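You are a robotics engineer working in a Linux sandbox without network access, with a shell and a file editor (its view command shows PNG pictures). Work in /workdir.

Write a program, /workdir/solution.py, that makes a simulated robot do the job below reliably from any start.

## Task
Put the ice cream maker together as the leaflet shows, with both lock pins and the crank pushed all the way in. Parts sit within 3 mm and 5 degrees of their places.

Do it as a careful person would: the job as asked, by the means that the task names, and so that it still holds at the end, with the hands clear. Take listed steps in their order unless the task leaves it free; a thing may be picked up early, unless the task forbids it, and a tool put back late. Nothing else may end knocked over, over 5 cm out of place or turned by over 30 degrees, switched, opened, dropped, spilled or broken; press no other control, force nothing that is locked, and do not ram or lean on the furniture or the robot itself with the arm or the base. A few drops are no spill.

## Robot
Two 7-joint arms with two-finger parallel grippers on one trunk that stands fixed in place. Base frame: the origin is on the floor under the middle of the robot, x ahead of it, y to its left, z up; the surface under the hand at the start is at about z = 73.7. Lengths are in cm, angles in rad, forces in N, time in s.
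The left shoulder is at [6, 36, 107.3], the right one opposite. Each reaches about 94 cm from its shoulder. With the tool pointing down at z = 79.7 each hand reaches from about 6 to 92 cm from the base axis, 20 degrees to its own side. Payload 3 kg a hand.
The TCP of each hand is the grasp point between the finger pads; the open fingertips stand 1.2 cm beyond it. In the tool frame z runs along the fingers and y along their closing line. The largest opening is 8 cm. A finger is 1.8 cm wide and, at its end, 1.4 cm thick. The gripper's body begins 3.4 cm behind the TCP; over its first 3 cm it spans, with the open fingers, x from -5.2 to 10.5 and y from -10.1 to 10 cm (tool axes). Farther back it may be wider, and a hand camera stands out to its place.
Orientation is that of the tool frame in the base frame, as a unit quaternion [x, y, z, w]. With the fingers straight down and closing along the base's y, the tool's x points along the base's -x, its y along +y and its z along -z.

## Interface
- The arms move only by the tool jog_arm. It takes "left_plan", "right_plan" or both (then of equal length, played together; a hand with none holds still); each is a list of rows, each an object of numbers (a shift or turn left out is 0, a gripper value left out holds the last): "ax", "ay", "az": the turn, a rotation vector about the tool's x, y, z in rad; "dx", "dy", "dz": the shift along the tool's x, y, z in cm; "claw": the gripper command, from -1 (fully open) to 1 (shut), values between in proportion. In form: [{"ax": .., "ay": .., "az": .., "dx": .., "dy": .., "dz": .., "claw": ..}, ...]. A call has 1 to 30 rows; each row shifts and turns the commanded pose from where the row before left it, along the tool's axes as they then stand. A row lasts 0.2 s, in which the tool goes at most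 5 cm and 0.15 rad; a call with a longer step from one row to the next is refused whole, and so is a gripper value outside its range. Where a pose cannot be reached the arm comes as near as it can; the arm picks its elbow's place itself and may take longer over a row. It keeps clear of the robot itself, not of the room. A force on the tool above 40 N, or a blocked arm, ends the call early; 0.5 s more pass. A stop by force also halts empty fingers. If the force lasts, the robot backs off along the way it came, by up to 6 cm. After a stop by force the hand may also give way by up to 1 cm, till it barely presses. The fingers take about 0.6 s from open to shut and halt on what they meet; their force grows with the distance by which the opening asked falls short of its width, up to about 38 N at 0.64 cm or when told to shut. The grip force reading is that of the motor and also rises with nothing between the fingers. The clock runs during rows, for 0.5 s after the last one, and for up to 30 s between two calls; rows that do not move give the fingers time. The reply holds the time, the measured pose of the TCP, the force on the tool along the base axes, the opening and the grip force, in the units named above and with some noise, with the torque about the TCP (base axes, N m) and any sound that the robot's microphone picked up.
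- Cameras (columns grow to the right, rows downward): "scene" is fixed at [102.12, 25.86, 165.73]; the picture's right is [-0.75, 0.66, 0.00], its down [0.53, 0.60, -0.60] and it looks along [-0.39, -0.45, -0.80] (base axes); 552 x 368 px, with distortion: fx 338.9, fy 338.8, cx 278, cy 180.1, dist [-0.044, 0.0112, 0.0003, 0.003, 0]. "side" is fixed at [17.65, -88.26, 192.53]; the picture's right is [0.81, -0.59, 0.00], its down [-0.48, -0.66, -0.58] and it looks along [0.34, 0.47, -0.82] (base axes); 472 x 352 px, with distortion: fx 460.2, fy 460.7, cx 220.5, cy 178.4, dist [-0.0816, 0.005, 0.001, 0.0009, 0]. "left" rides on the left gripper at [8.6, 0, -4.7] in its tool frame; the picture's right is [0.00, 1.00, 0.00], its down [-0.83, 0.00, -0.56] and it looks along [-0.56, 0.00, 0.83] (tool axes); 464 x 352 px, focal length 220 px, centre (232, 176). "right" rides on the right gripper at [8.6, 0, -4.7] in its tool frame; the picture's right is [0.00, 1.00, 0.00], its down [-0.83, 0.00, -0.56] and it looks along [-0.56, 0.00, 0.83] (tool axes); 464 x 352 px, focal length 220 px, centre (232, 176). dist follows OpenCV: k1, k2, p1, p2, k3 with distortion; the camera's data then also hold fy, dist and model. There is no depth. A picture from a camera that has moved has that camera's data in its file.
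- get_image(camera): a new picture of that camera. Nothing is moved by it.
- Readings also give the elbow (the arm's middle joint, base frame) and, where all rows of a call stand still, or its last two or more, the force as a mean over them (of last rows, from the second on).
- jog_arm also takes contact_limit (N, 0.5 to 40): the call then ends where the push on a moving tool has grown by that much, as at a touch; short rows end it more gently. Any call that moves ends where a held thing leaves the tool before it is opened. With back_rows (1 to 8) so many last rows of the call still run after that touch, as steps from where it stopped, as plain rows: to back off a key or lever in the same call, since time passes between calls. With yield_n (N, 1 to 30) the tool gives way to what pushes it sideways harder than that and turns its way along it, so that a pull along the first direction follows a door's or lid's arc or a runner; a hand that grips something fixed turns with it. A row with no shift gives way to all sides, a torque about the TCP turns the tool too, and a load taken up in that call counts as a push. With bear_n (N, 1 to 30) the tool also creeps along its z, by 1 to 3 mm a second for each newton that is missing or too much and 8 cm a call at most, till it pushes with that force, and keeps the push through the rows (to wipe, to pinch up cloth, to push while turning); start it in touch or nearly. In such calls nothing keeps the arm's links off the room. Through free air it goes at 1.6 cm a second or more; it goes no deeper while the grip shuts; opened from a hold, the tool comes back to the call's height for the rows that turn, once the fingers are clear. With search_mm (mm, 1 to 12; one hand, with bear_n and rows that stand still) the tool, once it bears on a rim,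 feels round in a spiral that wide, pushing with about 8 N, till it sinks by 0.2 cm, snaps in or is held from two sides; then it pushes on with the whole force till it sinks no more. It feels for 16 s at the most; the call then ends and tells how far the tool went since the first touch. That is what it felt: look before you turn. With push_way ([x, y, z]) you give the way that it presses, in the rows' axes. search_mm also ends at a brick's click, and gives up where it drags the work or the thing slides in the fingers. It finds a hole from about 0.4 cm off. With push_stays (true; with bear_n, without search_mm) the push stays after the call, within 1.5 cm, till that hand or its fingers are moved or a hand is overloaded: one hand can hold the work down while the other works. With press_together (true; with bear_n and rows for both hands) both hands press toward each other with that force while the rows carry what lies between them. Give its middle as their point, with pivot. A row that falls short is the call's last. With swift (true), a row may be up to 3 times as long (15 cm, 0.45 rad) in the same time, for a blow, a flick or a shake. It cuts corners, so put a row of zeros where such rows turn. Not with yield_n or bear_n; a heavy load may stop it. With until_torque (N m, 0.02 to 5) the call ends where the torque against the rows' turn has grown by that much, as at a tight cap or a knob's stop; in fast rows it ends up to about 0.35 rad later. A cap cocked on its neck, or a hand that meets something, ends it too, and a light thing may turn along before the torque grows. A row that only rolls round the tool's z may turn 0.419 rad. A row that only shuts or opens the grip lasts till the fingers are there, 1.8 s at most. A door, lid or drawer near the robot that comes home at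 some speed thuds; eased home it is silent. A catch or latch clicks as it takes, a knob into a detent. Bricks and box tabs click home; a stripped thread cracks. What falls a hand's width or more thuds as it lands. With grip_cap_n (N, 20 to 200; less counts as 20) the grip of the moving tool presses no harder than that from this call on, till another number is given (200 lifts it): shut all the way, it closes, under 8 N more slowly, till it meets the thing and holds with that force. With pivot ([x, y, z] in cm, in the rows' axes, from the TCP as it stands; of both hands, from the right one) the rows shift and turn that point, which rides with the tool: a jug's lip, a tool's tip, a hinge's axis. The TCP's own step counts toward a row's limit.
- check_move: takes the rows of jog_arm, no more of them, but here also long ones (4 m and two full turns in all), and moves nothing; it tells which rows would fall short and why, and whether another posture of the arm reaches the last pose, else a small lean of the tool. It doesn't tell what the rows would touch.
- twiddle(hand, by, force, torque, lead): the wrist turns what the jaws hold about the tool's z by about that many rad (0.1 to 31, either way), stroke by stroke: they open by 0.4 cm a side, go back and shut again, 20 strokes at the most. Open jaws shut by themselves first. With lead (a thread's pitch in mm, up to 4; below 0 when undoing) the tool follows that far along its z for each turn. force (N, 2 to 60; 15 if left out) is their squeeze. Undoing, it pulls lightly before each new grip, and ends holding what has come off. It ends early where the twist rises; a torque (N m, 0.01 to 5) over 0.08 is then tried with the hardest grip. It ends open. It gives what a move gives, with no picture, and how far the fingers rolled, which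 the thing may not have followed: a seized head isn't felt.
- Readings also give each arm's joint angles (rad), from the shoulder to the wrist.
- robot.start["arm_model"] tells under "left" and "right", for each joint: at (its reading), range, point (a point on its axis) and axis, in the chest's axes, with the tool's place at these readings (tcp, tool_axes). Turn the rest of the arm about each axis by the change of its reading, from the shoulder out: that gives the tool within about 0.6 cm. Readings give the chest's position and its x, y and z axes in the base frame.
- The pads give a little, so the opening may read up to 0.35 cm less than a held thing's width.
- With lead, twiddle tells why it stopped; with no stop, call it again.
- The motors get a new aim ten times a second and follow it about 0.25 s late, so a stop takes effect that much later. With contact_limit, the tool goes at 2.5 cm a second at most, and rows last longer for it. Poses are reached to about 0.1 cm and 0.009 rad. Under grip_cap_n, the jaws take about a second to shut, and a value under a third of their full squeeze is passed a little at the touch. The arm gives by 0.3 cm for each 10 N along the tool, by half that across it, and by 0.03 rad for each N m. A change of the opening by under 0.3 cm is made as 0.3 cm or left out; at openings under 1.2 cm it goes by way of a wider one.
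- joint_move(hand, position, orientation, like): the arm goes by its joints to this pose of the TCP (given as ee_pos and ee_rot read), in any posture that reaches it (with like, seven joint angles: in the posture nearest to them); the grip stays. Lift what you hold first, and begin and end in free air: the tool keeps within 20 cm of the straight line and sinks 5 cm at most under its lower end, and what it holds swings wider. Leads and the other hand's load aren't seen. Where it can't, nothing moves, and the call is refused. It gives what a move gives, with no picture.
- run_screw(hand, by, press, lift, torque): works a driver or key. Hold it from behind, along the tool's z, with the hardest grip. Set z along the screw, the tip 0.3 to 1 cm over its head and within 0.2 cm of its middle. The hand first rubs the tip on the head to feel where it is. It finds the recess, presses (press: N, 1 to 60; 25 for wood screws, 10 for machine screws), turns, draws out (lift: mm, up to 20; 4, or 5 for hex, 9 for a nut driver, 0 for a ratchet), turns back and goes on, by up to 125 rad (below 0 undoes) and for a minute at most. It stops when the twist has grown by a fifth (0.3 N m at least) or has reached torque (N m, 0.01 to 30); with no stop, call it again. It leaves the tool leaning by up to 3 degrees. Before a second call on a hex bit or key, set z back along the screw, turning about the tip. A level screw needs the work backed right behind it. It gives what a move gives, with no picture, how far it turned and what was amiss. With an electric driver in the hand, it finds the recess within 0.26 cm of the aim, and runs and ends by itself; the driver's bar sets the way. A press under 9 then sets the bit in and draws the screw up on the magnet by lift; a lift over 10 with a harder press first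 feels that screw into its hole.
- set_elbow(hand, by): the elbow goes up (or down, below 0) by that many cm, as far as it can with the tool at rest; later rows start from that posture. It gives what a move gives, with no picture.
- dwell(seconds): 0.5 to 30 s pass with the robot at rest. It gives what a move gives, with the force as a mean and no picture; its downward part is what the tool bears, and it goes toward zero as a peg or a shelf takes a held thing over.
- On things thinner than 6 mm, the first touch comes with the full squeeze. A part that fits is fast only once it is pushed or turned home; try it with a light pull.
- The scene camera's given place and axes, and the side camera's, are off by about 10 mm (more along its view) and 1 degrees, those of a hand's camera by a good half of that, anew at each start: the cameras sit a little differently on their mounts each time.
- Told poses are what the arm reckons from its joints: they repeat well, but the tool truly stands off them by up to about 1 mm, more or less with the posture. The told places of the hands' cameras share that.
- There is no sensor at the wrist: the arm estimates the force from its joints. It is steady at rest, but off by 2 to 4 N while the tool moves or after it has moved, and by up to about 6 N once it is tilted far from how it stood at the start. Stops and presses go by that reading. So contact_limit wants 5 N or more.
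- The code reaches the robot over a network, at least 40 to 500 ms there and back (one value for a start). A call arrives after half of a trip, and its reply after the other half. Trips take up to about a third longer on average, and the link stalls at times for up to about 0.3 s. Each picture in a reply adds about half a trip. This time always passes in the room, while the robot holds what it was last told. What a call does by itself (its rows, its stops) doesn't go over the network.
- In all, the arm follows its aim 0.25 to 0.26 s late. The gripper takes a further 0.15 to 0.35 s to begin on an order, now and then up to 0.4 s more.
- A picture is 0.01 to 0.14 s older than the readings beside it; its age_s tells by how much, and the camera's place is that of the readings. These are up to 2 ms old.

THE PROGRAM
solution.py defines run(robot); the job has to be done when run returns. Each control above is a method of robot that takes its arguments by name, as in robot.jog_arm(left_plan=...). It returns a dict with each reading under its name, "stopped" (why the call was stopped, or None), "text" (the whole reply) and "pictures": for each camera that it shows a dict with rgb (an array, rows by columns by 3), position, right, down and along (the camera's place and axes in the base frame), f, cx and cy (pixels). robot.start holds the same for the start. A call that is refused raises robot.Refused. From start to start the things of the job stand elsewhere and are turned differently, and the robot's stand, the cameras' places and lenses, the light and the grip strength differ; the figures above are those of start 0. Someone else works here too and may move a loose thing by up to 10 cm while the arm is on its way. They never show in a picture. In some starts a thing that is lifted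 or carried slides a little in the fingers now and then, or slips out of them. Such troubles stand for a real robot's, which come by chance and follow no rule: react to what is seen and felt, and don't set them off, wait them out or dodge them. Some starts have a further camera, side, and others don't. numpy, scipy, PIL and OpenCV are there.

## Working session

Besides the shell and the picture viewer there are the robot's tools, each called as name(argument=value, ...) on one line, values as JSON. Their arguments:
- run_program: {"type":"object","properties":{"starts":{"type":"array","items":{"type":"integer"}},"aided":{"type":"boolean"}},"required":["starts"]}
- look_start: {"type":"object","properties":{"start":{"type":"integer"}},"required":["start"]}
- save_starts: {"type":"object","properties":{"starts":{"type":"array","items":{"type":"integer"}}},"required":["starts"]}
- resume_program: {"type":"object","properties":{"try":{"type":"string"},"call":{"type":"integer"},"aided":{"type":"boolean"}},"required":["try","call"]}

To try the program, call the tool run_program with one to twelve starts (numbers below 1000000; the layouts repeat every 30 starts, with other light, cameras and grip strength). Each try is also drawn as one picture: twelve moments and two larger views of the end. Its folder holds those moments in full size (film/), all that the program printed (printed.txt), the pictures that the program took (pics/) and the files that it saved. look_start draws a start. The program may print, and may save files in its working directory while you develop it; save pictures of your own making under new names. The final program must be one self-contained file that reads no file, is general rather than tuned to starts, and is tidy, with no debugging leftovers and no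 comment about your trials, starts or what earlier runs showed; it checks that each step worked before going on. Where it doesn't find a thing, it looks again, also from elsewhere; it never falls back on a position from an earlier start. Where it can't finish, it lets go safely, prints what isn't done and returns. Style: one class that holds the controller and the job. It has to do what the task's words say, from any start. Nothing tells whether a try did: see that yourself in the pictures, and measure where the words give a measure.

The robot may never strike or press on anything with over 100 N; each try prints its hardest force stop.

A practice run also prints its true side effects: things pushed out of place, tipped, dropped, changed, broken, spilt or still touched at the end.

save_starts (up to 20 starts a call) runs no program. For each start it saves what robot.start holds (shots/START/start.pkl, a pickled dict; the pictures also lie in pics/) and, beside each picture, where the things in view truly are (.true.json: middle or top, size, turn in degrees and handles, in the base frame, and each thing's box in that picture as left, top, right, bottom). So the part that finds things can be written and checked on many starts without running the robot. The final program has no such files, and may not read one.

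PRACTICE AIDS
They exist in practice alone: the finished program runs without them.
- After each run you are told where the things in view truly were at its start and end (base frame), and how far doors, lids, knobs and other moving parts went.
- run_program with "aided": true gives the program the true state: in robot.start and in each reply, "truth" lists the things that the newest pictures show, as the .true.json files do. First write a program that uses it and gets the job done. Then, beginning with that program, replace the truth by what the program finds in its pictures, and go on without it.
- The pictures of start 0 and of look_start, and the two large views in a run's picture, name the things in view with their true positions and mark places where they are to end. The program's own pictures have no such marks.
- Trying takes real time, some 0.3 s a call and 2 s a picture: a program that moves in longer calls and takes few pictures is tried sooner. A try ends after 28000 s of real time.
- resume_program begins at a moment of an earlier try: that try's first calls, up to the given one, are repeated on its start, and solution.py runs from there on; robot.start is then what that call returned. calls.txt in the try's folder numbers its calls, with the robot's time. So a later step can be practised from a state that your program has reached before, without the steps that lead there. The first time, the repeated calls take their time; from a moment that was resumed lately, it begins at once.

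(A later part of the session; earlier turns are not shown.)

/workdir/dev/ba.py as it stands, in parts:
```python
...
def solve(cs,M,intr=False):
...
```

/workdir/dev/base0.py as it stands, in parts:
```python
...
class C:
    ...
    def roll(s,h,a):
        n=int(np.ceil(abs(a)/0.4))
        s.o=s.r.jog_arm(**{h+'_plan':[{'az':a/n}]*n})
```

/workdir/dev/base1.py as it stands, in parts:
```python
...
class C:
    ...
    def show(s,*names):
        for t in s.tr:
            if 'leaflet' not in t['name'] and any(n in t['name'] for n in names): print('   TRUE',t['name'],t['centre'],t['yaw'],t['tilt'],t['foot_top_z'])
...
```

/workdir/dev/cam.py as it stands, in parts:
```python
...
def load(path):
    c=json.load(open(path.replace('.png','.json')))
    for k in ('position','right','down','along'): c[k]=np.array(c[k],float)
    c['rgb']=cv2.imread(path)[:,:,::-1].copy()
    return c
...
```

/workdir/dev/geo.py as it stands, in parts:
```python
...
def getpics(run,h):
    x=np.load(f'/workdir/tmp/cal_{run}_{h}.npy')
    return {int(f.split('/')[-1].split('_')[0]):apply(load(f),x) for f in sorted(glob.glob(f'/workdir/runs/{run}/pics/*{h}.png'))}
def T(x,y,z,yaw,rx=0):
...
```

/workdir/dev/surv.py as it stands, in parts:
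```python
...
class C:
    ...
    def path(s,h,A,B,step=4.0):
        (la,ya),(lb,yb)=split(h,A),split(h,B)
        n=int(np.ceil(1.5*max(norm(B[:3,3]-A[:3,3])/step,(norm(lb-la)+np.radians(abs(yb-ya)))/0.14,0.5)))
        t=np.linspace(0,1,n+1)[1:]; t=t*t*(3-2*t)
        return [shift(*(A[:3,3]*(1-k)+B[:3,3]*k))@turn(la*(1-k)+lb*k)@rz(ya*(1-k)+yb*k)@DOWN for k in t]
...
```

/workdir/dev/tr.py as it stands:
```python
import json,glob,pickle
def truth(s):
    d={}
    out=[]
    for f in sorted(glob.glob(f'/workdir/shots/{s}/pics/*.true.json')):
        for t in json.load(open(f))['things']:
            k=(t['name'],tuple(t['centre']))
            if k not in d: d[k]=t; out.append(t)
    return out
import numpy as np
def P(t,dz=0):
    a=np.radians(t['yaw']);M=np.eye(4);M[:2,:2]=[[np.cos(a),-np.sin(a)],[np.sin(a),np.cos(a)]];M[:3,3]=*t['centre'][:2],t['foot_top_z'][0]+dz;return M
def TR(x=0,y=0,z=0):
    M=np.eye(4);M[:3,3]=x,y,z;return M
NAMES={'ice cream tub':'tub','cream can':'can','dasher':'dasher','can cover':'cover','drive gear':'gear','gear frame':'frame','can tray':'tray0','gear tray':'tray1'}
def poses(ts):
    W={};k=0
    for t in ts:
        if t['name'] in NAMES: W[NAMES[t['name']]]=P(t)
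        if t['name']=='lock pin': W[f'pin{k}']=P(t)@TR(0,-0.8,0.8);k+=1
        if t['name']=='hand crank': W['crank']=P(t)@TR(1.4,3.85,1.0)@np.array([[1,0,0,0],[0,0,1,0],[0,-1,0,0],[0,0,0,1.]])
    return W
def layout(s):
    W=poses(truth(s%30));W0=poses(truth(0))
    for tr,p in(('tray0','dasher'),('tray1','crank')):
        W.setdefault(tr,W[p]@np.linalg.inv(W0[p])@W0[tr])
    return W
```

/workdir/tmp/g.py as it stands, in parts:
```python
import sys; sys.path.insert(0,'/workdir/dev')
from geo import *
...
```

View /workdir/tmp/a.png

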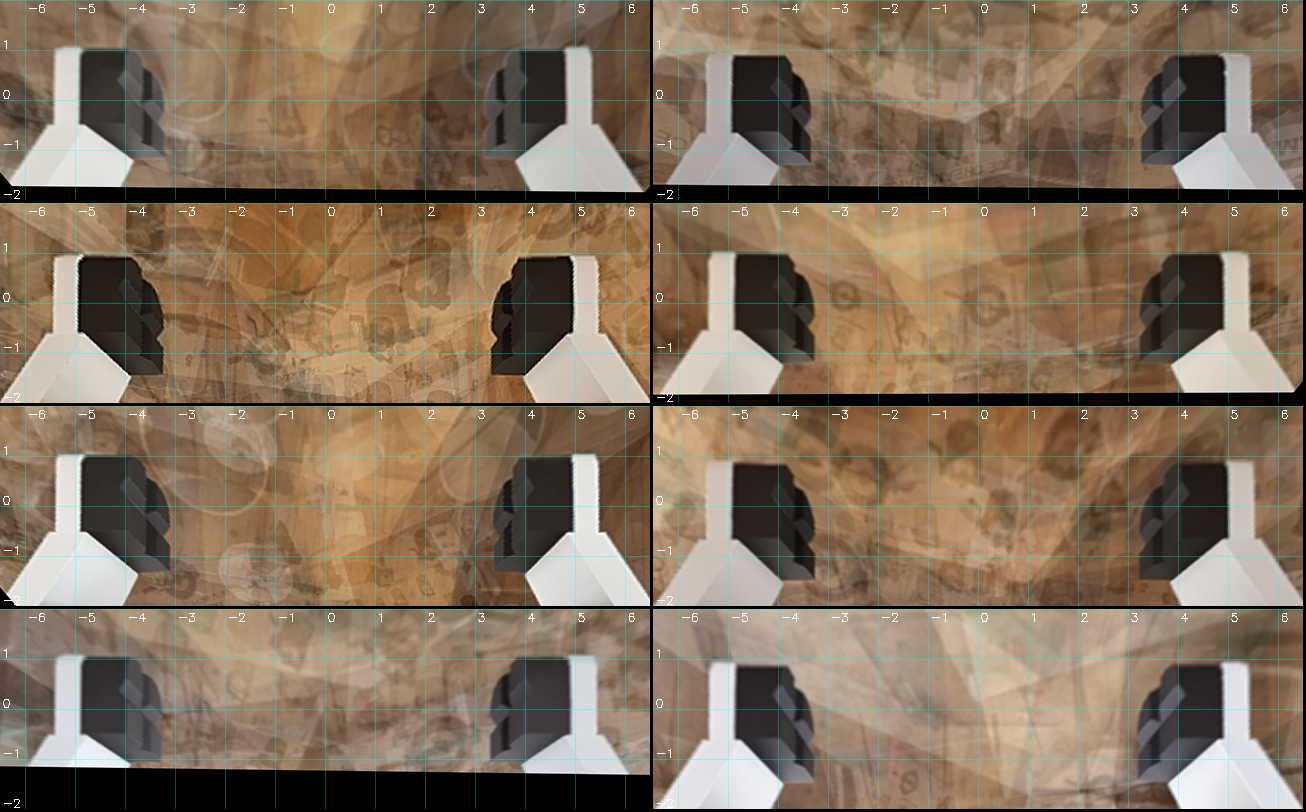

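```bash
cd /workdir && cat > src/1_geometry.py <<'E'
"""Puts the hand-cranked ice cream maker together with two arms and their hand cameras.

Lengths are in cm, angles in degrees unless they are rotation vectors, and poses are 4 x 4 matrices.
"""
from itertools import combinations, product
from types import SimpleNamespace

import cv2
import numpy as np
from numpy.linalg import inv, norm
from scipy.ndimage import gaussian_filter1d, maximum_filter
from scipy.optimize import least_squares
from scipy.spatial import ConvexHull, cKDTree
from scipy.spatial.transform import Rotation


# ---------------------------------------------------------------- poses

def shift(x=0.0, y=0.0, z=0.0):
    pose = np.eye(4)
    pose[:3, 3] = x, y, z
    return pose


def turn(vector):
    pose = np.eye(4)
    pose[:3, :3] = cv2.Rodrigues(np.array(vector, float))[0]
    return pose


def rx(angle):
    return turn([np.radians(angle), 0, 0])


def ry(angle):
    return turn([0, np.radians(angle), 0])


def rz(angle):
    return turn([0, 0, np.radians(angle)])


def rotvec(pose):
    return Rotation.from_matrix(pose[:3, :3]).as_rotvec()


def transform(pose, points):
    return np.asarray(points) @ pose[:3, :3].T + pose[:3, 3]


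def unit(vectors):
    return vectors / np.maximum(norm(vectors, axis=-1, keepdims=True), 1e-9)


def wrap(angle):
    return (angle + 180) % 360 - 180


def heading(vector):
    return np.degrees(np.arctan2(vector[1], vector[0]))


def between(a, b):
    return np.degrees(np.arctan2(norm(np.cross(a, b)), np.dot(a, b)))


def ramp(value, zero, one):
    return np.clip((value - zero) / (one - zero), 0, 1)


SAME = np.eye(4)
DOWN = ry(180)
UP = np.array([0.0, 0.0, 1.0])
E
cat > src/2_shapes.py <<'E'


# ---------------------------------------------------------------- shapes of the things

PLAIN, GREEN, RED, PALE, BRASS = range(5)


def solid(outline, profile, colour, pose=SAME):
    """A body made of an outline, scaled and lifted by each (scale, z) of a closed profile."""
    rings = [[(x * scale, y * scale, z) for x, y in outline] for scale, z in profile]
    return transform(pose, rings), colour


def arc(radius, angles):
    return [(radius * np.cos(a), radius * np.sin(a)) for a in np.radians(angles)]


def lathe(profile, colour, pose=SAME, sides=24):
    return solid(arc(1 + (np.pi / sides) ** 2 / 6, np.arange(sides) * 360 / sides), profile, colour, pose)


def rod(radius, start, end, colour, pose=SAME, bevels=(0.0, 0.0)):
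    profile = [(0, start), (radius - bevels[0], start), (radius, start + bevels[0]),
               (radius, end - bevels[1]), (radius - bevels[1], end), (0, end)]
    return lathe(list(dict.fromkeys(profile)), colour, pose, 16)


def prism(outline, start, end, colour, pose=SAME):
    middle = np.mean(outline, axis=0)
    return solid(outline - middle, [(0, start), (1, start), (1, end), (0, end)], colour, pose @ shift(*middle))


def box(xs, ys, zs, colour, pose=SAME):
    return prism([(xs[0], ys[0]), (xs[1], ys[0]), (xs[1], ys[1]), (xs[0], ys[1])], *zs, colour, pose)


def shape_of(solids, spacing):
    """Triangles of the solids, and marks along every edge that may show as a crease or an outline."""
    triangles, colours, marks = [], [], []
    for a, colour in solids:
        b, d = np.roll(a, -1, 1), np.roll(a, -1, 0)
        c = np.roll(b, -1, 0)
        faces = np.stack([np.stack([a, b, c], 2), np.stack([a, c, d], 2)]).reshape(-1, 3, 3)
        faces = faces[norm(np.cross(faces[:, 1] - faces[:, 0], faces[:, 2] - faces[:, 0]), axis=1) > 1e-6]
        triangles.extend(faces)
        colours.extend([colour] * len(faces))
        normal = unit(np.cross(c - a, d - b))
        for end, other in ((b, np.roll(normal, 1, 0)), (d, np.roll(normal, 1, 1))):
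            for p, q, one, two in zip(*(array.reshape(-1, 3) for array in (a, end, normal, other))):
                length = norm(q - p)
                if length > 0.01 and norm(np.cross(one, two)) > 0.02:
                    count = int(np.ceil(length / spacing))
                    marks.extend([*(p + (q - p) * (k + 0.5) / count), *(q - p) / length, *one, *two, length / count]
                                 for k in range(count))
    marks, triangles = np.array(marks), np.array(triangles)
    normals = marks[:, 6:12].reshape(-1, 2, 3)
    middle = (triangles.min((0, 1)) + triangles.max((0, 1))) / 2
    return SimpleNamespace(
        triangles=triangles, colours=np.array(colours), points=marks[:, :3], tangents=marks[:, 3:6],
        normals=normals, lengths=marks[:, 12], crease=normals.prod(1).sum(1) < 0.8, middle=middle,
        radius=norm(triangles - middle, axis=2).max(),
        cloud=marks[np.unique(np.round(marks[:, :3] / 0.6), axis=0, return_index=True)[1], :3])


def tub_solids():
    """Origin under the middle, the label toward -y, the crank's side toward +x."""
    def wall(z):
        return 6.4 + 1.2 * z / 12.7

    solids = [lathe([(0, 0), (wall(0), 0), (wall(12.7), 12.7), (6.9, 12.7), (5.8, 1.2), (0, 1.2)], PLAIN, sides=40)]
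    for end in (rz(0), rz(180)):
        solids += [box((6.9, 9.3), (0.75, 1.75), (12.8, 15.2), GREEN, end),
                   box((6.9, 9.3), (-1.75, -0.75), (12.8, 15.2), GREEN, end),
                   box((9.4, 9.8), (-1.75, 1.75), (12.4, 15.2), GREEN, end),
                   box((6.9, 9.4), (-1.75, 1.75), (12.4, 12.8), GREEN, end),
                   box((7.2, 7.9), (-1, 1), (9.5, 12.6), GREEN, end)]
    return solids


def dasher_solids():
    solids = [rod(0.42, 0, 14.2, PALE, bevels=(0.25, 0.25))]
    for side in map(rz, (0, 90, 180, 270)):
        solids.append(box((0, 3.5), (-0.17, 0.17), (2.1, 9.2), PALE, side))
        solids += [box((1.05, 2.65), (-0.18, 0.18), (z - 0.5, z + 0.5), PLAIN, side) for z in (3.6, 5.6, 7.5)]
    return solids


def frame_solids():
    """Origin between the feet, the tube toward +x."""
    return [box((-9.3, 9.3), (-0.7, 0.7), (2.4, 3.3), GREEN),
            box((6.9, 9.3), (-0.7, 0.7), (0, 2.4), GREEN), box((-9.3, -6.9), (-0.7, 0.7), (0, 2.4), GREEN),
            lathe([(0, 2.4), (2.1, 2.4), (2.1, 4.9), (1.9, 5.4), (1.4, 5.7), (0, 5.8)], GREEN),
            lathe([(0.7, 0), (0.95, 0), (0.95, 8.3), (0.7, 8.3)], GREEN, shift(z=4.45) @ ry(90))]


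def crank_solids():
    """Origin where the shaft, which points toward -x, meets the arm, which hangs toward -z."""
    return [rod(0.5, -8.9, 0.3, PALE, ry(90), (0.15, 0)),
            prism(arc(0.8, range(90, 271, 30)) + [(x + 7.5, y) for x, y in arc(0.8, range(-90, 91, 30))],
                  0, 0.7, GREEN, ry(90)),
            rod(1.0, 0.8, 6.1, RED, shift(z=-7.5) @ ry(90), (0.2, 0.2))]


SHAPES = {
    "tray": shape_of([solid([(13.25, 15), (-13.25, 15), (-13.25, -15), (13.25, -15)],
                            [(0, 0), (1, 0), (1, 1.5), (0.95, 1.5), (0.95, 0.6), (0, 0.6)], PLAIN)], 1.0),
    "tub": shape_of(tub_solids(), 0.4),
    "can": shape_of([lathe([(0, 0), (4, 0), (4, 10.8), (3.7, 10.8), (3.7, 0.4), (0, 0.4)], PALE, sides=36)], 0.4),
    "dasher": shape_of(dasher_solids(), 0.5),
    "cover": shape_of([lathe([(0.5, 0), (4.45, 0), (4.45, 1.05), (1.2, 1.05), (1.2, 2.5), (0.5, 2.5)],
                             PALE, sides=36)], 0.3),
    "gear": shape_of([lathe([(0.47, 0), (2.0, 0), (2.0, 1.2), (0.47, 1.2)], BRASS, sides=36)], 0.25),
    "frame": shape_of(frame_solids(), 0.35),
    "pin": shape_of([rod(0.8, -1.6, 0, RED, rx(-90), (0.15, 0)), rod(0.3, -0.3, 3.2, PALE, rx(-90), (0, 0.25))], 0.15),
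    "crank": shape_of(crank_solids(), 0.3),
}
FINGER = shape_of([box((-0.9, 0.9), (0, 1.45), (-0.6, 1.0), PLAIN),
                   prism([(0.85, -0.5), (1.9, -3.4), (3.1, -3.4), (1.6, -0.5)], -1.05, 1.05, PLAIN, ry(90) @ rz(90))], 1.0)
E
cat > src/3_vision.py <<'E'


# ---------------------------------------------------------------- seeing

MOUNT = shift(8.6, 0, -4.7) @ ry(-34.28) @ rz(90)


def make_view(picture, opening, correction=SAME):
    """A hand camera's picture with its pose, the tool's pose and the fingers that stand in it."""
    told = shift(*picture["position"])
    told[:3, :3] = Rotation.from_matrix(np.array([picture[k] for k in ("right", "down", "along")]).T).as_matrix()
    tool = told @ inv(MOUNT)
    rgb = np.ascontiguousarray(picture["rgb"], np.uint8)
    return SimpleNamespace(
        rgb=rgb, smooth=cv2.GaussianBlur(rgb.astype(np.float32), (0, 0), 0.6), told=told, tool=tool,
        pose=told @ correction, f=picture["f"], centre=np.array([picture["cx"], picture["cy"]]) - 0.5,
        blind=np.concatenate([transform(tool @ rz(a) @ shift(y=opening / 2), FINGER.triangles) for a in (0, 180)]))


def project(view, points):
    local = transform(inv(view.pose), points)
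    return local[..., :2] / np.maximum(local[..., 2:], 0.01) * view.f + view.centre


def in_picture(view, pixels, margin=3):
    return ((pixels > margin) & (pixels < np.array(view.rgb.shape[1::-1]) - 1 - margin)).all(-1)


def sample(image, pixels, mode=cv2.INTER_LINEAR):
    return cv2.remap(image, pixels.astype(np.float32), None, mode, borderMode=cv2.BORDER_REPLICATE)


def open_mask(view):
    """1 where the picture shows the room rather than the fingers."""
    mask = np.ones(view.rgb.shape[:2], np.uint8)
    for corners in project(view, view.blind):
        cv2.fillConvexPoly(mask, np.round(corners).astype(np.int32), 0)
    return cv2.erode(mask, np.ones((7, 7), np.uint8), borderValue=0)


def tints(rgb):
    """How much each pixel looks like each of the colours, from 0 to 1."""
    r, g, b = np.moveaxis(rgb, -1, 0)
    green = ramp((g - r) / (g + r + 20), -0.01, 0.1)
    red = ramp((r - 2 * g + b) / (r + 30), 0.14, 0.3)
    pale = ramp((r - b) / (r + b + 10), 0.26, 0.12) * ramp(g, 25, 60) * (1 - green)
    brass = ramp((g - b) / (g + b + 20), 0.2, 0.36) * (1 - green) * (1 - red)
    return np.stack([0 * r, green, red, pale, brass], -1)


def match_features(views):
    """Rows of two views' numbers and the directions, each in its camera, of a spot that both show."""
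    sift, found, rows = cv2.SIFT_create(contrastThreshold=0.01, enable_precise_upscale=True), [], []
    for view in views:
        mask = cv2.erode(open_mask(view), np.ones((31, 31), np.uint8))
        keys, codes = sift.detectAndCompute(cv2.cvtColor(view.rgb, cv2.COLOR_RGB2GRAY), mask)
        small = np.array([key.size < 8 for key in keys])
        rays = np.array([[*(key.pt - view.centre) / view.f, 1] for key in keys])
        found.append((rays[small], np.sqrt(codes / codes.sum(1, keepdims=True))[small]))
    for i, j in combinations(range(len(views)), 2):
        rows += [[i, j, *found[i][0][best.queryIdx], *found[j][0][best.trainIdx]]
                 for best, second in cv2.BFMatcher().knnMatch(found[i][1], found[j][1], k=2)
                 if best.distance < 0.7 * second.distance]
    return np.array(rows)


def calibrate(views):
    """How the camera truly sits against its told pose, and the spots of the room that showed this."""
    told, matches = np.array([view.told for view in views]), match_features(views)

    def rays(x, rows):
        poses = told @ shift(*x[:3]) @ turn(x[3:])
        one, two = poses[rows[:, 0].astype(int)], poses[rows[:, 1].astype(int)]
        return (one[:, :3, 3], two[:, :3, 3] - one[:, :3, 3],
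                unit(np.einsum("nij,nj->ni", one[:, :3, :3], rows[:, 2:5])),
                unit(np.einsum("nij,nj->ni", two[:, :3, :3], rows[:, 5:8])))

    def misses(x, rows):
        _, base, a, b = rays(x, rows)
        across_a, across_b = np.cross(base, a), np.cross(base, b)
        return views[0].f * (a * across_b).sum(1) / np.hypot(norm(across_a, axis=1), norm(across_b, axis=1))

    x = np.zeros(6)
    for gate, scale in ((20, 3), (5, 1), (1.5, 0.3)):
        x = least_squares(misses, x, args=(matches[abs(misses(x, matches)) < gate],),
                          loss="cauchy", f_scale=scale, x_scale="jac").x
    origin, base, a, b = rays(x, matches[abs(misses(x, matches)) < 0.5])
    across = np.cross(a, b)
    depth = (np.cross(base, b) * across).sum(1) / (across ** 2).sum(1)
    return shift(*x[:3]) @ turn(x[3:]), (origin + a * depth[:, None])[(norm(across, axis=1) > 0.15) & (depth > 10)]


def first_hits(triangles, points):
    """For rays from the origin to points: the point's distance over that of the first triangle met, and which."""
    a, b, c = np.moveaxis(triangles, 1, 0)
    volume = (a * np.cross(b, c)).sum(1)
    front = np.flatnonzero(volume < -1e-7)
    shares = [points.astype(np.float32) @ (np.cross(p[front], q[front]) / volume[front, None]).astype(np.float32).T
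              for p, q in ((b, c), (c, a), (a, b))]
    nearness = sum(shares) * (np.minimum.reduce(shares) > -1e-5)
    return nearness.max(1), front[nearness.argmax(1)]


def visible_marks(shape, pose, eye, blind):
    """The marks that an eye sees of a shape, with the colours on their two sides and their weights."""
    points = transform(pose, shape.points) - eye
    facing = np.einsum("nkj,nj->nk", shape.normals @ pose[:3, :3].T, points) < 0
    outline = facing[:, 0] != facing[:, 1]
    kept = np.flatnonzero(outline | (shape.crease & facing[:, 0]))
    triangles = np.concatenate([transform(pose, shape.triangles), blind]) - eye
    colours = np.concatenate([shape.colours, np.full(len(blind), -1)])
    distance = norm(points, axis=1)
    kept = kept[(first_hits(triangles, points[kept])[0] - 1) * distance[kept] < 0.05]
    tangents = shape.tangents[kept] @ pose[:3, :3].T
    across = np.cross(unit(points[kept]), tangents)
    sides = []
    for sign in (-1, 1):
        nearness, which = first_hits(triangles, points[kept] + sign * unit(across) * distance[kept, None] / 220)
        sides.append(np.where(nearness > 0, colours[which], PLAIN))
    weights = shape.lengths[kept] * norm(across, axis=1) * np.where(outline[kept] | (sides[0] != sides[1]), 1, 0.4)
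    return points[kept] + eye, tangents, np.transpose(sides), weights


def measure_edges(shape, pose, view, blind, offsets):
    """For each mark seen: its place, its pixels per cm of motion, its weight and the edge strength across it."""
    points, tangents, sides, weights = visible_marks(shape, pose, view.pose[:3, 3], np.concatenate([view.blind, *blind]))
    seen = in_picture(view, project(view, points))
    if not seen.any():
        return None
    points, tangents, sides, weights = points[seen], tangents[seen], sides[seen], weights[seen]
    pixels = project(view, points)
    along = unit(project(view, points + 0.01 * tangents) - pixels)
    across = along[:, ::-1] * [-1, 1]
    gains = np.stack([((project(view, points + step) - pixels) * across).sum(1) * 100 for step in np.eye(3) / 100], 1)
    line = pixels[:, None] + offsets[:, None] * across[:, None]

    def band(aside, ahead):
        return sample(view.smooth, line + (aside * across + ahead * along)[:, None], cv2.INTER_CUBIC).clip(0)

    a, b, c, d = band(-0.7, -0.9), band(-0.7, 0.9), band(0.7, -0.9), band(0.7, 0.9)
    step, slant = norm(c + d - a - b, axis=2) / 2.8, norm(b + d - a - c, axis=2) / 3.6
    trust = step ** 2 / (step ** 2 + (3 * slant) ** 2 + (2.5 + 0.015 * norm(a + d, axis=2)) ** 2)
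    before, after = tints(band(-1.5, 0)), tints(band(1.5, 0))
    rows = np.arange(len(points))
    for colour, inside, outside in ((sides[:, 0], before, after), (sides[:, 1], after, before)):
        bounded = (sides[:, 0] != sides[:, 1]) & (sides.min(1) >= 0)
        likeness = ramp(inside[rows, :, colour] - 0.6 * outside[rows, :, colour] * bounded[:, None], 0, 0.6)
        trust *= 1 - np.array([0, 0.9, 0.9, 0.35, 0.3, 0])[colour][:, None] * (1 - likeness)
    return points, gains, weights * np.minimum(norm(gains, axis=1), 12), step, trust


def fit(shape, pose, views, axes, spread, blind=(), reach=8):
    """Moves a shape till its edges lie on those in the views.

    spread tells how far it may be off along and (in degrees) about the given axes, reach how many pixels.
    Gives the pose and the share of its edges that the views confirm.
    """
    spread = np.r_[spread[:3], np.radians(spread[3:])]
    local, x, share = inv(axes) @ pose, np.zeros(6), 0.0
    dice = np.random.default_rng(0)
    for width in (reach, (reach + 3) / 2, 3, 2.5):
        offsets = np.arange(-width, width + 0.1, 0.5)
        found = [edges for edges in (measure_edges(shape, pose, view, blind, offsets) for view in views) if edges]
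        if not found:
            return pose, 0.0
        points, gains, weights, step, trust = map(np.concatenate, zip(*found))
        gains = gains @ axes[:3, :3]
        slope = np.c_[gains, np.cross(transform(inv(axes), points) - x[:3], gains)] * spread
        left, mid, right = step[:, :-2], step[:, 1:-1], step[:, 2:]
        peaks = trust[:, 1:-1] * ((mid > left) & (mid >= right))
        places = offsets[1:-1] + 0.25 * ((right - left) / np.maximum(2 * mid - left - right, 1e-6)).clip(-1, 1)
        prior, change = x / spread, np.zeros(6)
        if width > 3:
            table = np.pad(gaussian_filter1d(peaks, 1.8, axis=1, mode="constant"), ((0, 0), (1, 1))) * 4.5
            stiffness = slope.T @ (slope * weights[:, None]) / weights.sum()
            for pixels in (width / 2, width / 3, width / 5, 0.7):
                trials = dice.multivariate_normal(change, inv(np.eye(6) + 2 * stiffness / pixels ** 2), 250)
                trials[0] = change
                cells = np.round((slope @ trials.T + width) * 2).astype(int).clip(0, len(offsets) - 1)
                merit = weights @ np.take_along_axis(table, cells, 1) / weights.sum()
                change = trials[np.argmax(merit - 0.004 * ((prior + trials) ** 2).sum(1))]
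        for blur in (1.0, 1.0, 0.8, 0.8, 0.6, 0.6, 0.5, 0.5, 0.5):
            misses = places - (slope @ change)[:, None]
            belief = peaks * np.exp(-0.5 * (misses / blur) ** 2)
            belief *= (weights / (belief.sum(1) + 0.25))[:, None]
            change = np.linalg.solve(slope.T @ (slope * belief.sum(1)[:, None]) + 6 * np.eye(6),
                                     slope.T @ (belief * places).sum(1) - 6 * prior)
        share = weights @ (peaks * np.exp(-0.5 * misses ** 2)).max(1) / (weights.sum() + 10)
        x += change * spread
        pose = axes @ shift(*x[:3]) @ turn(x[3:]) @ local
    return pose, share


def plan_layer(views, masks, grid, height):
    """The views laid on a level grid at a height: mean edge strength in eight directions, then mean tints."""
    total, count = 0, np.float32(0.5)
    directions = np.float32(arc(1, np.arange(8) * 45))
    for view, mask in zip(views, masks):
        pixels = project(view, grid + height * UP)
        seen = sample(mask, pixels).astype(np.float32)[..., None]
        image = sample(view.smooth, pixels)
        dx, dy = (cv2.Sobel(np.log(image + 30), -1, *order) / 8 for order in ((0, 1), (1, 0)))
        edge = np.stack([(dx * dx - dy * dy).sum(2), 2 * (dx * dy).sum(2)], 2)
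        edge /= norm(edge, axis=2, keepdims=True) + 0.06 ** 2
        total += seen * np.concatenate([cv2.GaussianBlur(edge, (0, 0), 0.6) @ directions.T, tints(image)], 2)
        count = count + seen
    return np.ascontiguousarray(np.moveaxis(total / count, 2, 0))


def search(shape, rest, period, views, low, high, count):
    """Likely poses of a shape that lies as in the pose rest, turned any way, between two corners of the table."""
    cell = max(0.25, shape.radius / 40)
    rest = shift(*-transform(rest, shape.middle)[:2]) @ rest
    points, tangents, sides, weights = visible_marks(shape, rest, rest[2, 3] * UP + [0.01, 0.02, 80], np.zeros((0, 3, 3)))
    chosen = np.searchsorted(np.cumsum(weights) / weights.sum(), (np.arange(120) + 0.5) / 120)
    border = int(shape.radius / cell) + 4
    xs, ys = (np.arange(a - border * cell, b + border * cell, cell) for a, b in zip(low, high))
    grid = np.stack([*np.meshgrid(xs, ys, indexing="ij"), np.zeros((len(xs), len(ys)))], 2)
    masks = [open_mask(view) for view in views]
    heights = np.round(points[:, 2] * 2) / 2
    layers = {height: plan_layer(views, masks, grid, height) for height in set(heights[chosen])}

    def window(layer, point):
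        i, j = np.round(point[:2] / cell).astype(int) + border
        return layer[i:i + len(xs) - 2 * border, j:j + len(ys) - 2 * border]

    yaws = np.arange(0, period or 1, min(12, np.degrees(1.5 * cell / shape.radius)))
    scores = np.zeros((len(yaws), len(xs) - 2 * border, len(ys) - 2 * border), np.float32)
    for score, yaw in zip(scores, yaws):
        spots, normals = transform(rz(yaw), points[chosen]), transform(rz(yaw - 90), unit(tangents[chosen] * [1, 1, 0]))
        for spot, normal, (before, after), height in zip(spots, normals, sides[chosen], heights[chosen]):
            score += window(layers[height][round(heading(normal) / 22.5) % 8], spot)
            for colour, other, aside in ((before, after, -0.3 * normal), (after, before, 0.3 * normal)):
                if colour != PLAIN:
                    score += 0.5 * window(layers[height][8 + colour], spot + aside)
                    if other != colour:
                        score -= 0.3 * window(layers[height][8 + colour], spot - 2 * aside)
    best = scores.max(0)
    tops = sorted(zip(*np.nonzero(best == maximum_filter(best, 7))), key=lambda top: -best[top])[:count]
    return [shift(xs[i + border], ys[j + border]) @ rz(yaws[scores[:, i, j].argmax()]) @ rest for i, j in tops]
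E
cat > dev/lib.py <<'E'
import sys,glob,json,pickle,time,os
sys.path.insert(0,'/workdir/dev')
for _f in sorted(glob.glob('/workdir/src/[0-9]_*.py')): exec(compile(open(_f).read(),_f,'exec'))
import tr
np.set_printoptions(suppress=True,precision=2,linewidth=200)
def loadpic(f):
    c=json.load(open(f.replace('.png','.json'))); c['rgb']=cv2.imread(f)[:,:,::-1].copy(); return c
def runviews(run,h,skip0=False,n=99):
    fs=[f for f in sorted(glob.glob(f'/workdir/runs/{run}/pics/*{h}.png')) if not(skip0 and '/000_' in f)][:n]
    vs=[make_view(loadpic(f),8.0) for f in fs]
    cf=f'/workdir/tmp/cal2_{run}_{h}.pkl'
    if not os.path.exists(cf): pickle.dump(calibrate(vs),open(cf,'wb'))
    C,cloud=pickle.load(open(cf,'rb'))
    for v,f in zip(vs,fs): v.pose=v.told@C; v.name=os.path.basename(f)[:-4]
    return vs,cloud
def overlay(view,items,size=460,margin=12,blind=(),dots=True,gamma=1.3):
    P=[visible_marks(SHAPES[k],p,view.pose[:3,3],np.concatenate([view.blind,*blind]))[0] for k,p in items]
    uv=[project(view,p) for p in P]; a=np.concatenate(uv); a=a[in_picture(view,a,0)]
    if not len(a): return np.zeros((size,size,3),'u1')
    c=(a.min(0)+a.max(0))/2; w=(a.max(0)-a.min(0)).max()+2*margin; s=size/w
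    A=np.array([[s,0,size/2-s*c[0]],[0,s,size/2-s*c[1]]])
    im=cv2.warpAffine(np.ascontiguousarray(view.rgb[:,:,::-1]),A,(size,size),flags=cv2.INTER_CUBIC)
    im=(255*(im/255)**(1/gamma)).astype('u1')
    if dots:
        for u,col in zip(uv,[(255,255,0),(255,0,255),(0,255,255)]*9):
            for p in u@A[:,:2].T+A[:,2]:
                if abs(p).max()<5000: cv2.circle(im,tuple(np.round(p*16).astype(int)),12,col,-1,cv2.LINE_AA,4)
    cv2.putText(im,getattr(view,'name',''),(3,14),0,0.45,(0,255,255),1)
    return im
def sheet(ims,cols,out='/workdir/tmp/a.png'):
    ims=list(ims)
    while len(ims)%cols: ims.append(ims[0]*0)
    cv2.imwrite(out,np.vstack([np.hstack(ims[i:i+cols]) for i in range(0,len(ims),cols)]))
def kind(n): return n.rstrip('01')
def err(A,B):
    return np.r_[A[:3,3]-B[:3,3],np.degrees(rotvec(A@inv(B)))]
def closest(vs,k,p,n,maxd=45):
    m=transform(p,SHAPES[k].middle)
    ok=[v for v in vs if in_picture(v,project(v,transform(p,SHAPES[k].cloud))).mean()>0.9 and project(v,m)[1]<260 and norm(v.pose[:3,3]-m)<maxd]
    ok=sorted(ok,key=lambda v:norm(v.pose[:3,3]-m)); out=[]
    for v in ok:
        if all(norm(v.pose[:3,3]-o.pose[:3,3])>3 for o in out): out.append(v)
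    return out[:n]
E
cat > tmp/f.py <<'E'
import sys; sys.path.insert(0,'dev')
from lib import *
for run,h,s,names in(('006_start0','right',0,['pin0','crank','frame','tub','tray1']),('006_start23','left',23,['can','dasher','cover','gear'])):
    vs,_=runviews(run,h); W=tr.layout(s); ims=[]
    for n in names:
        k=kind(n); v=closest(vs,k,W[n],8,60); t=time.time()
        p,q=fit(SHAPES[k],W[n],v,shift(*transform(W[n],SHAPES[k].middle)),[.5,.5,.3,1,1,3])
        print(n,len(v),err(p,W[n]),round(q,2),round(time.time()-t,1))
        if k!='tray': ims+=[overlay(x,[(k,p)]) for x in (v*4)[:4]]
    sheet(ims,4,f'tmp/{"a" if s==0 else "b"}.png')
E
python3 tmp/f.py
```

```text
pin0 8 [-0.   -0.   -0.04  0.03 -0.59  0.48] 0.52 0.1
crank 8 [-0.06  0.05 -0.26 -0.93  0.79  0.47] 0.42 0.2
frame 8 [ 0.05 -0.   -0.02  0.05  0.28  0.01] 0.54 0.2
tub 8 [ 0.01  0.05 -0.07 -0.23  0.17  0.37] 0.42 0.4
tray1 4 [ 0.19  0.07 -0.43 -0.46  0.46 -0.  ] 0.5 0.1
can 8 [ 0.05  0.02  0.02  0.4  -0.32  1.4 ] 0.63 0.2
dasher 8 [ 0.07 -0.01  0.02 -0.05 -0.21  0.32] 0.56 0.2
cover 8 [ 0.03 -0.07 -0.01 -0.02 -0.4  -0.05] 0.52 0.1
gear 8 [ 0.08 -0.07 -0.04  0.12  0.83 -0.03] 0.39 0.1
```

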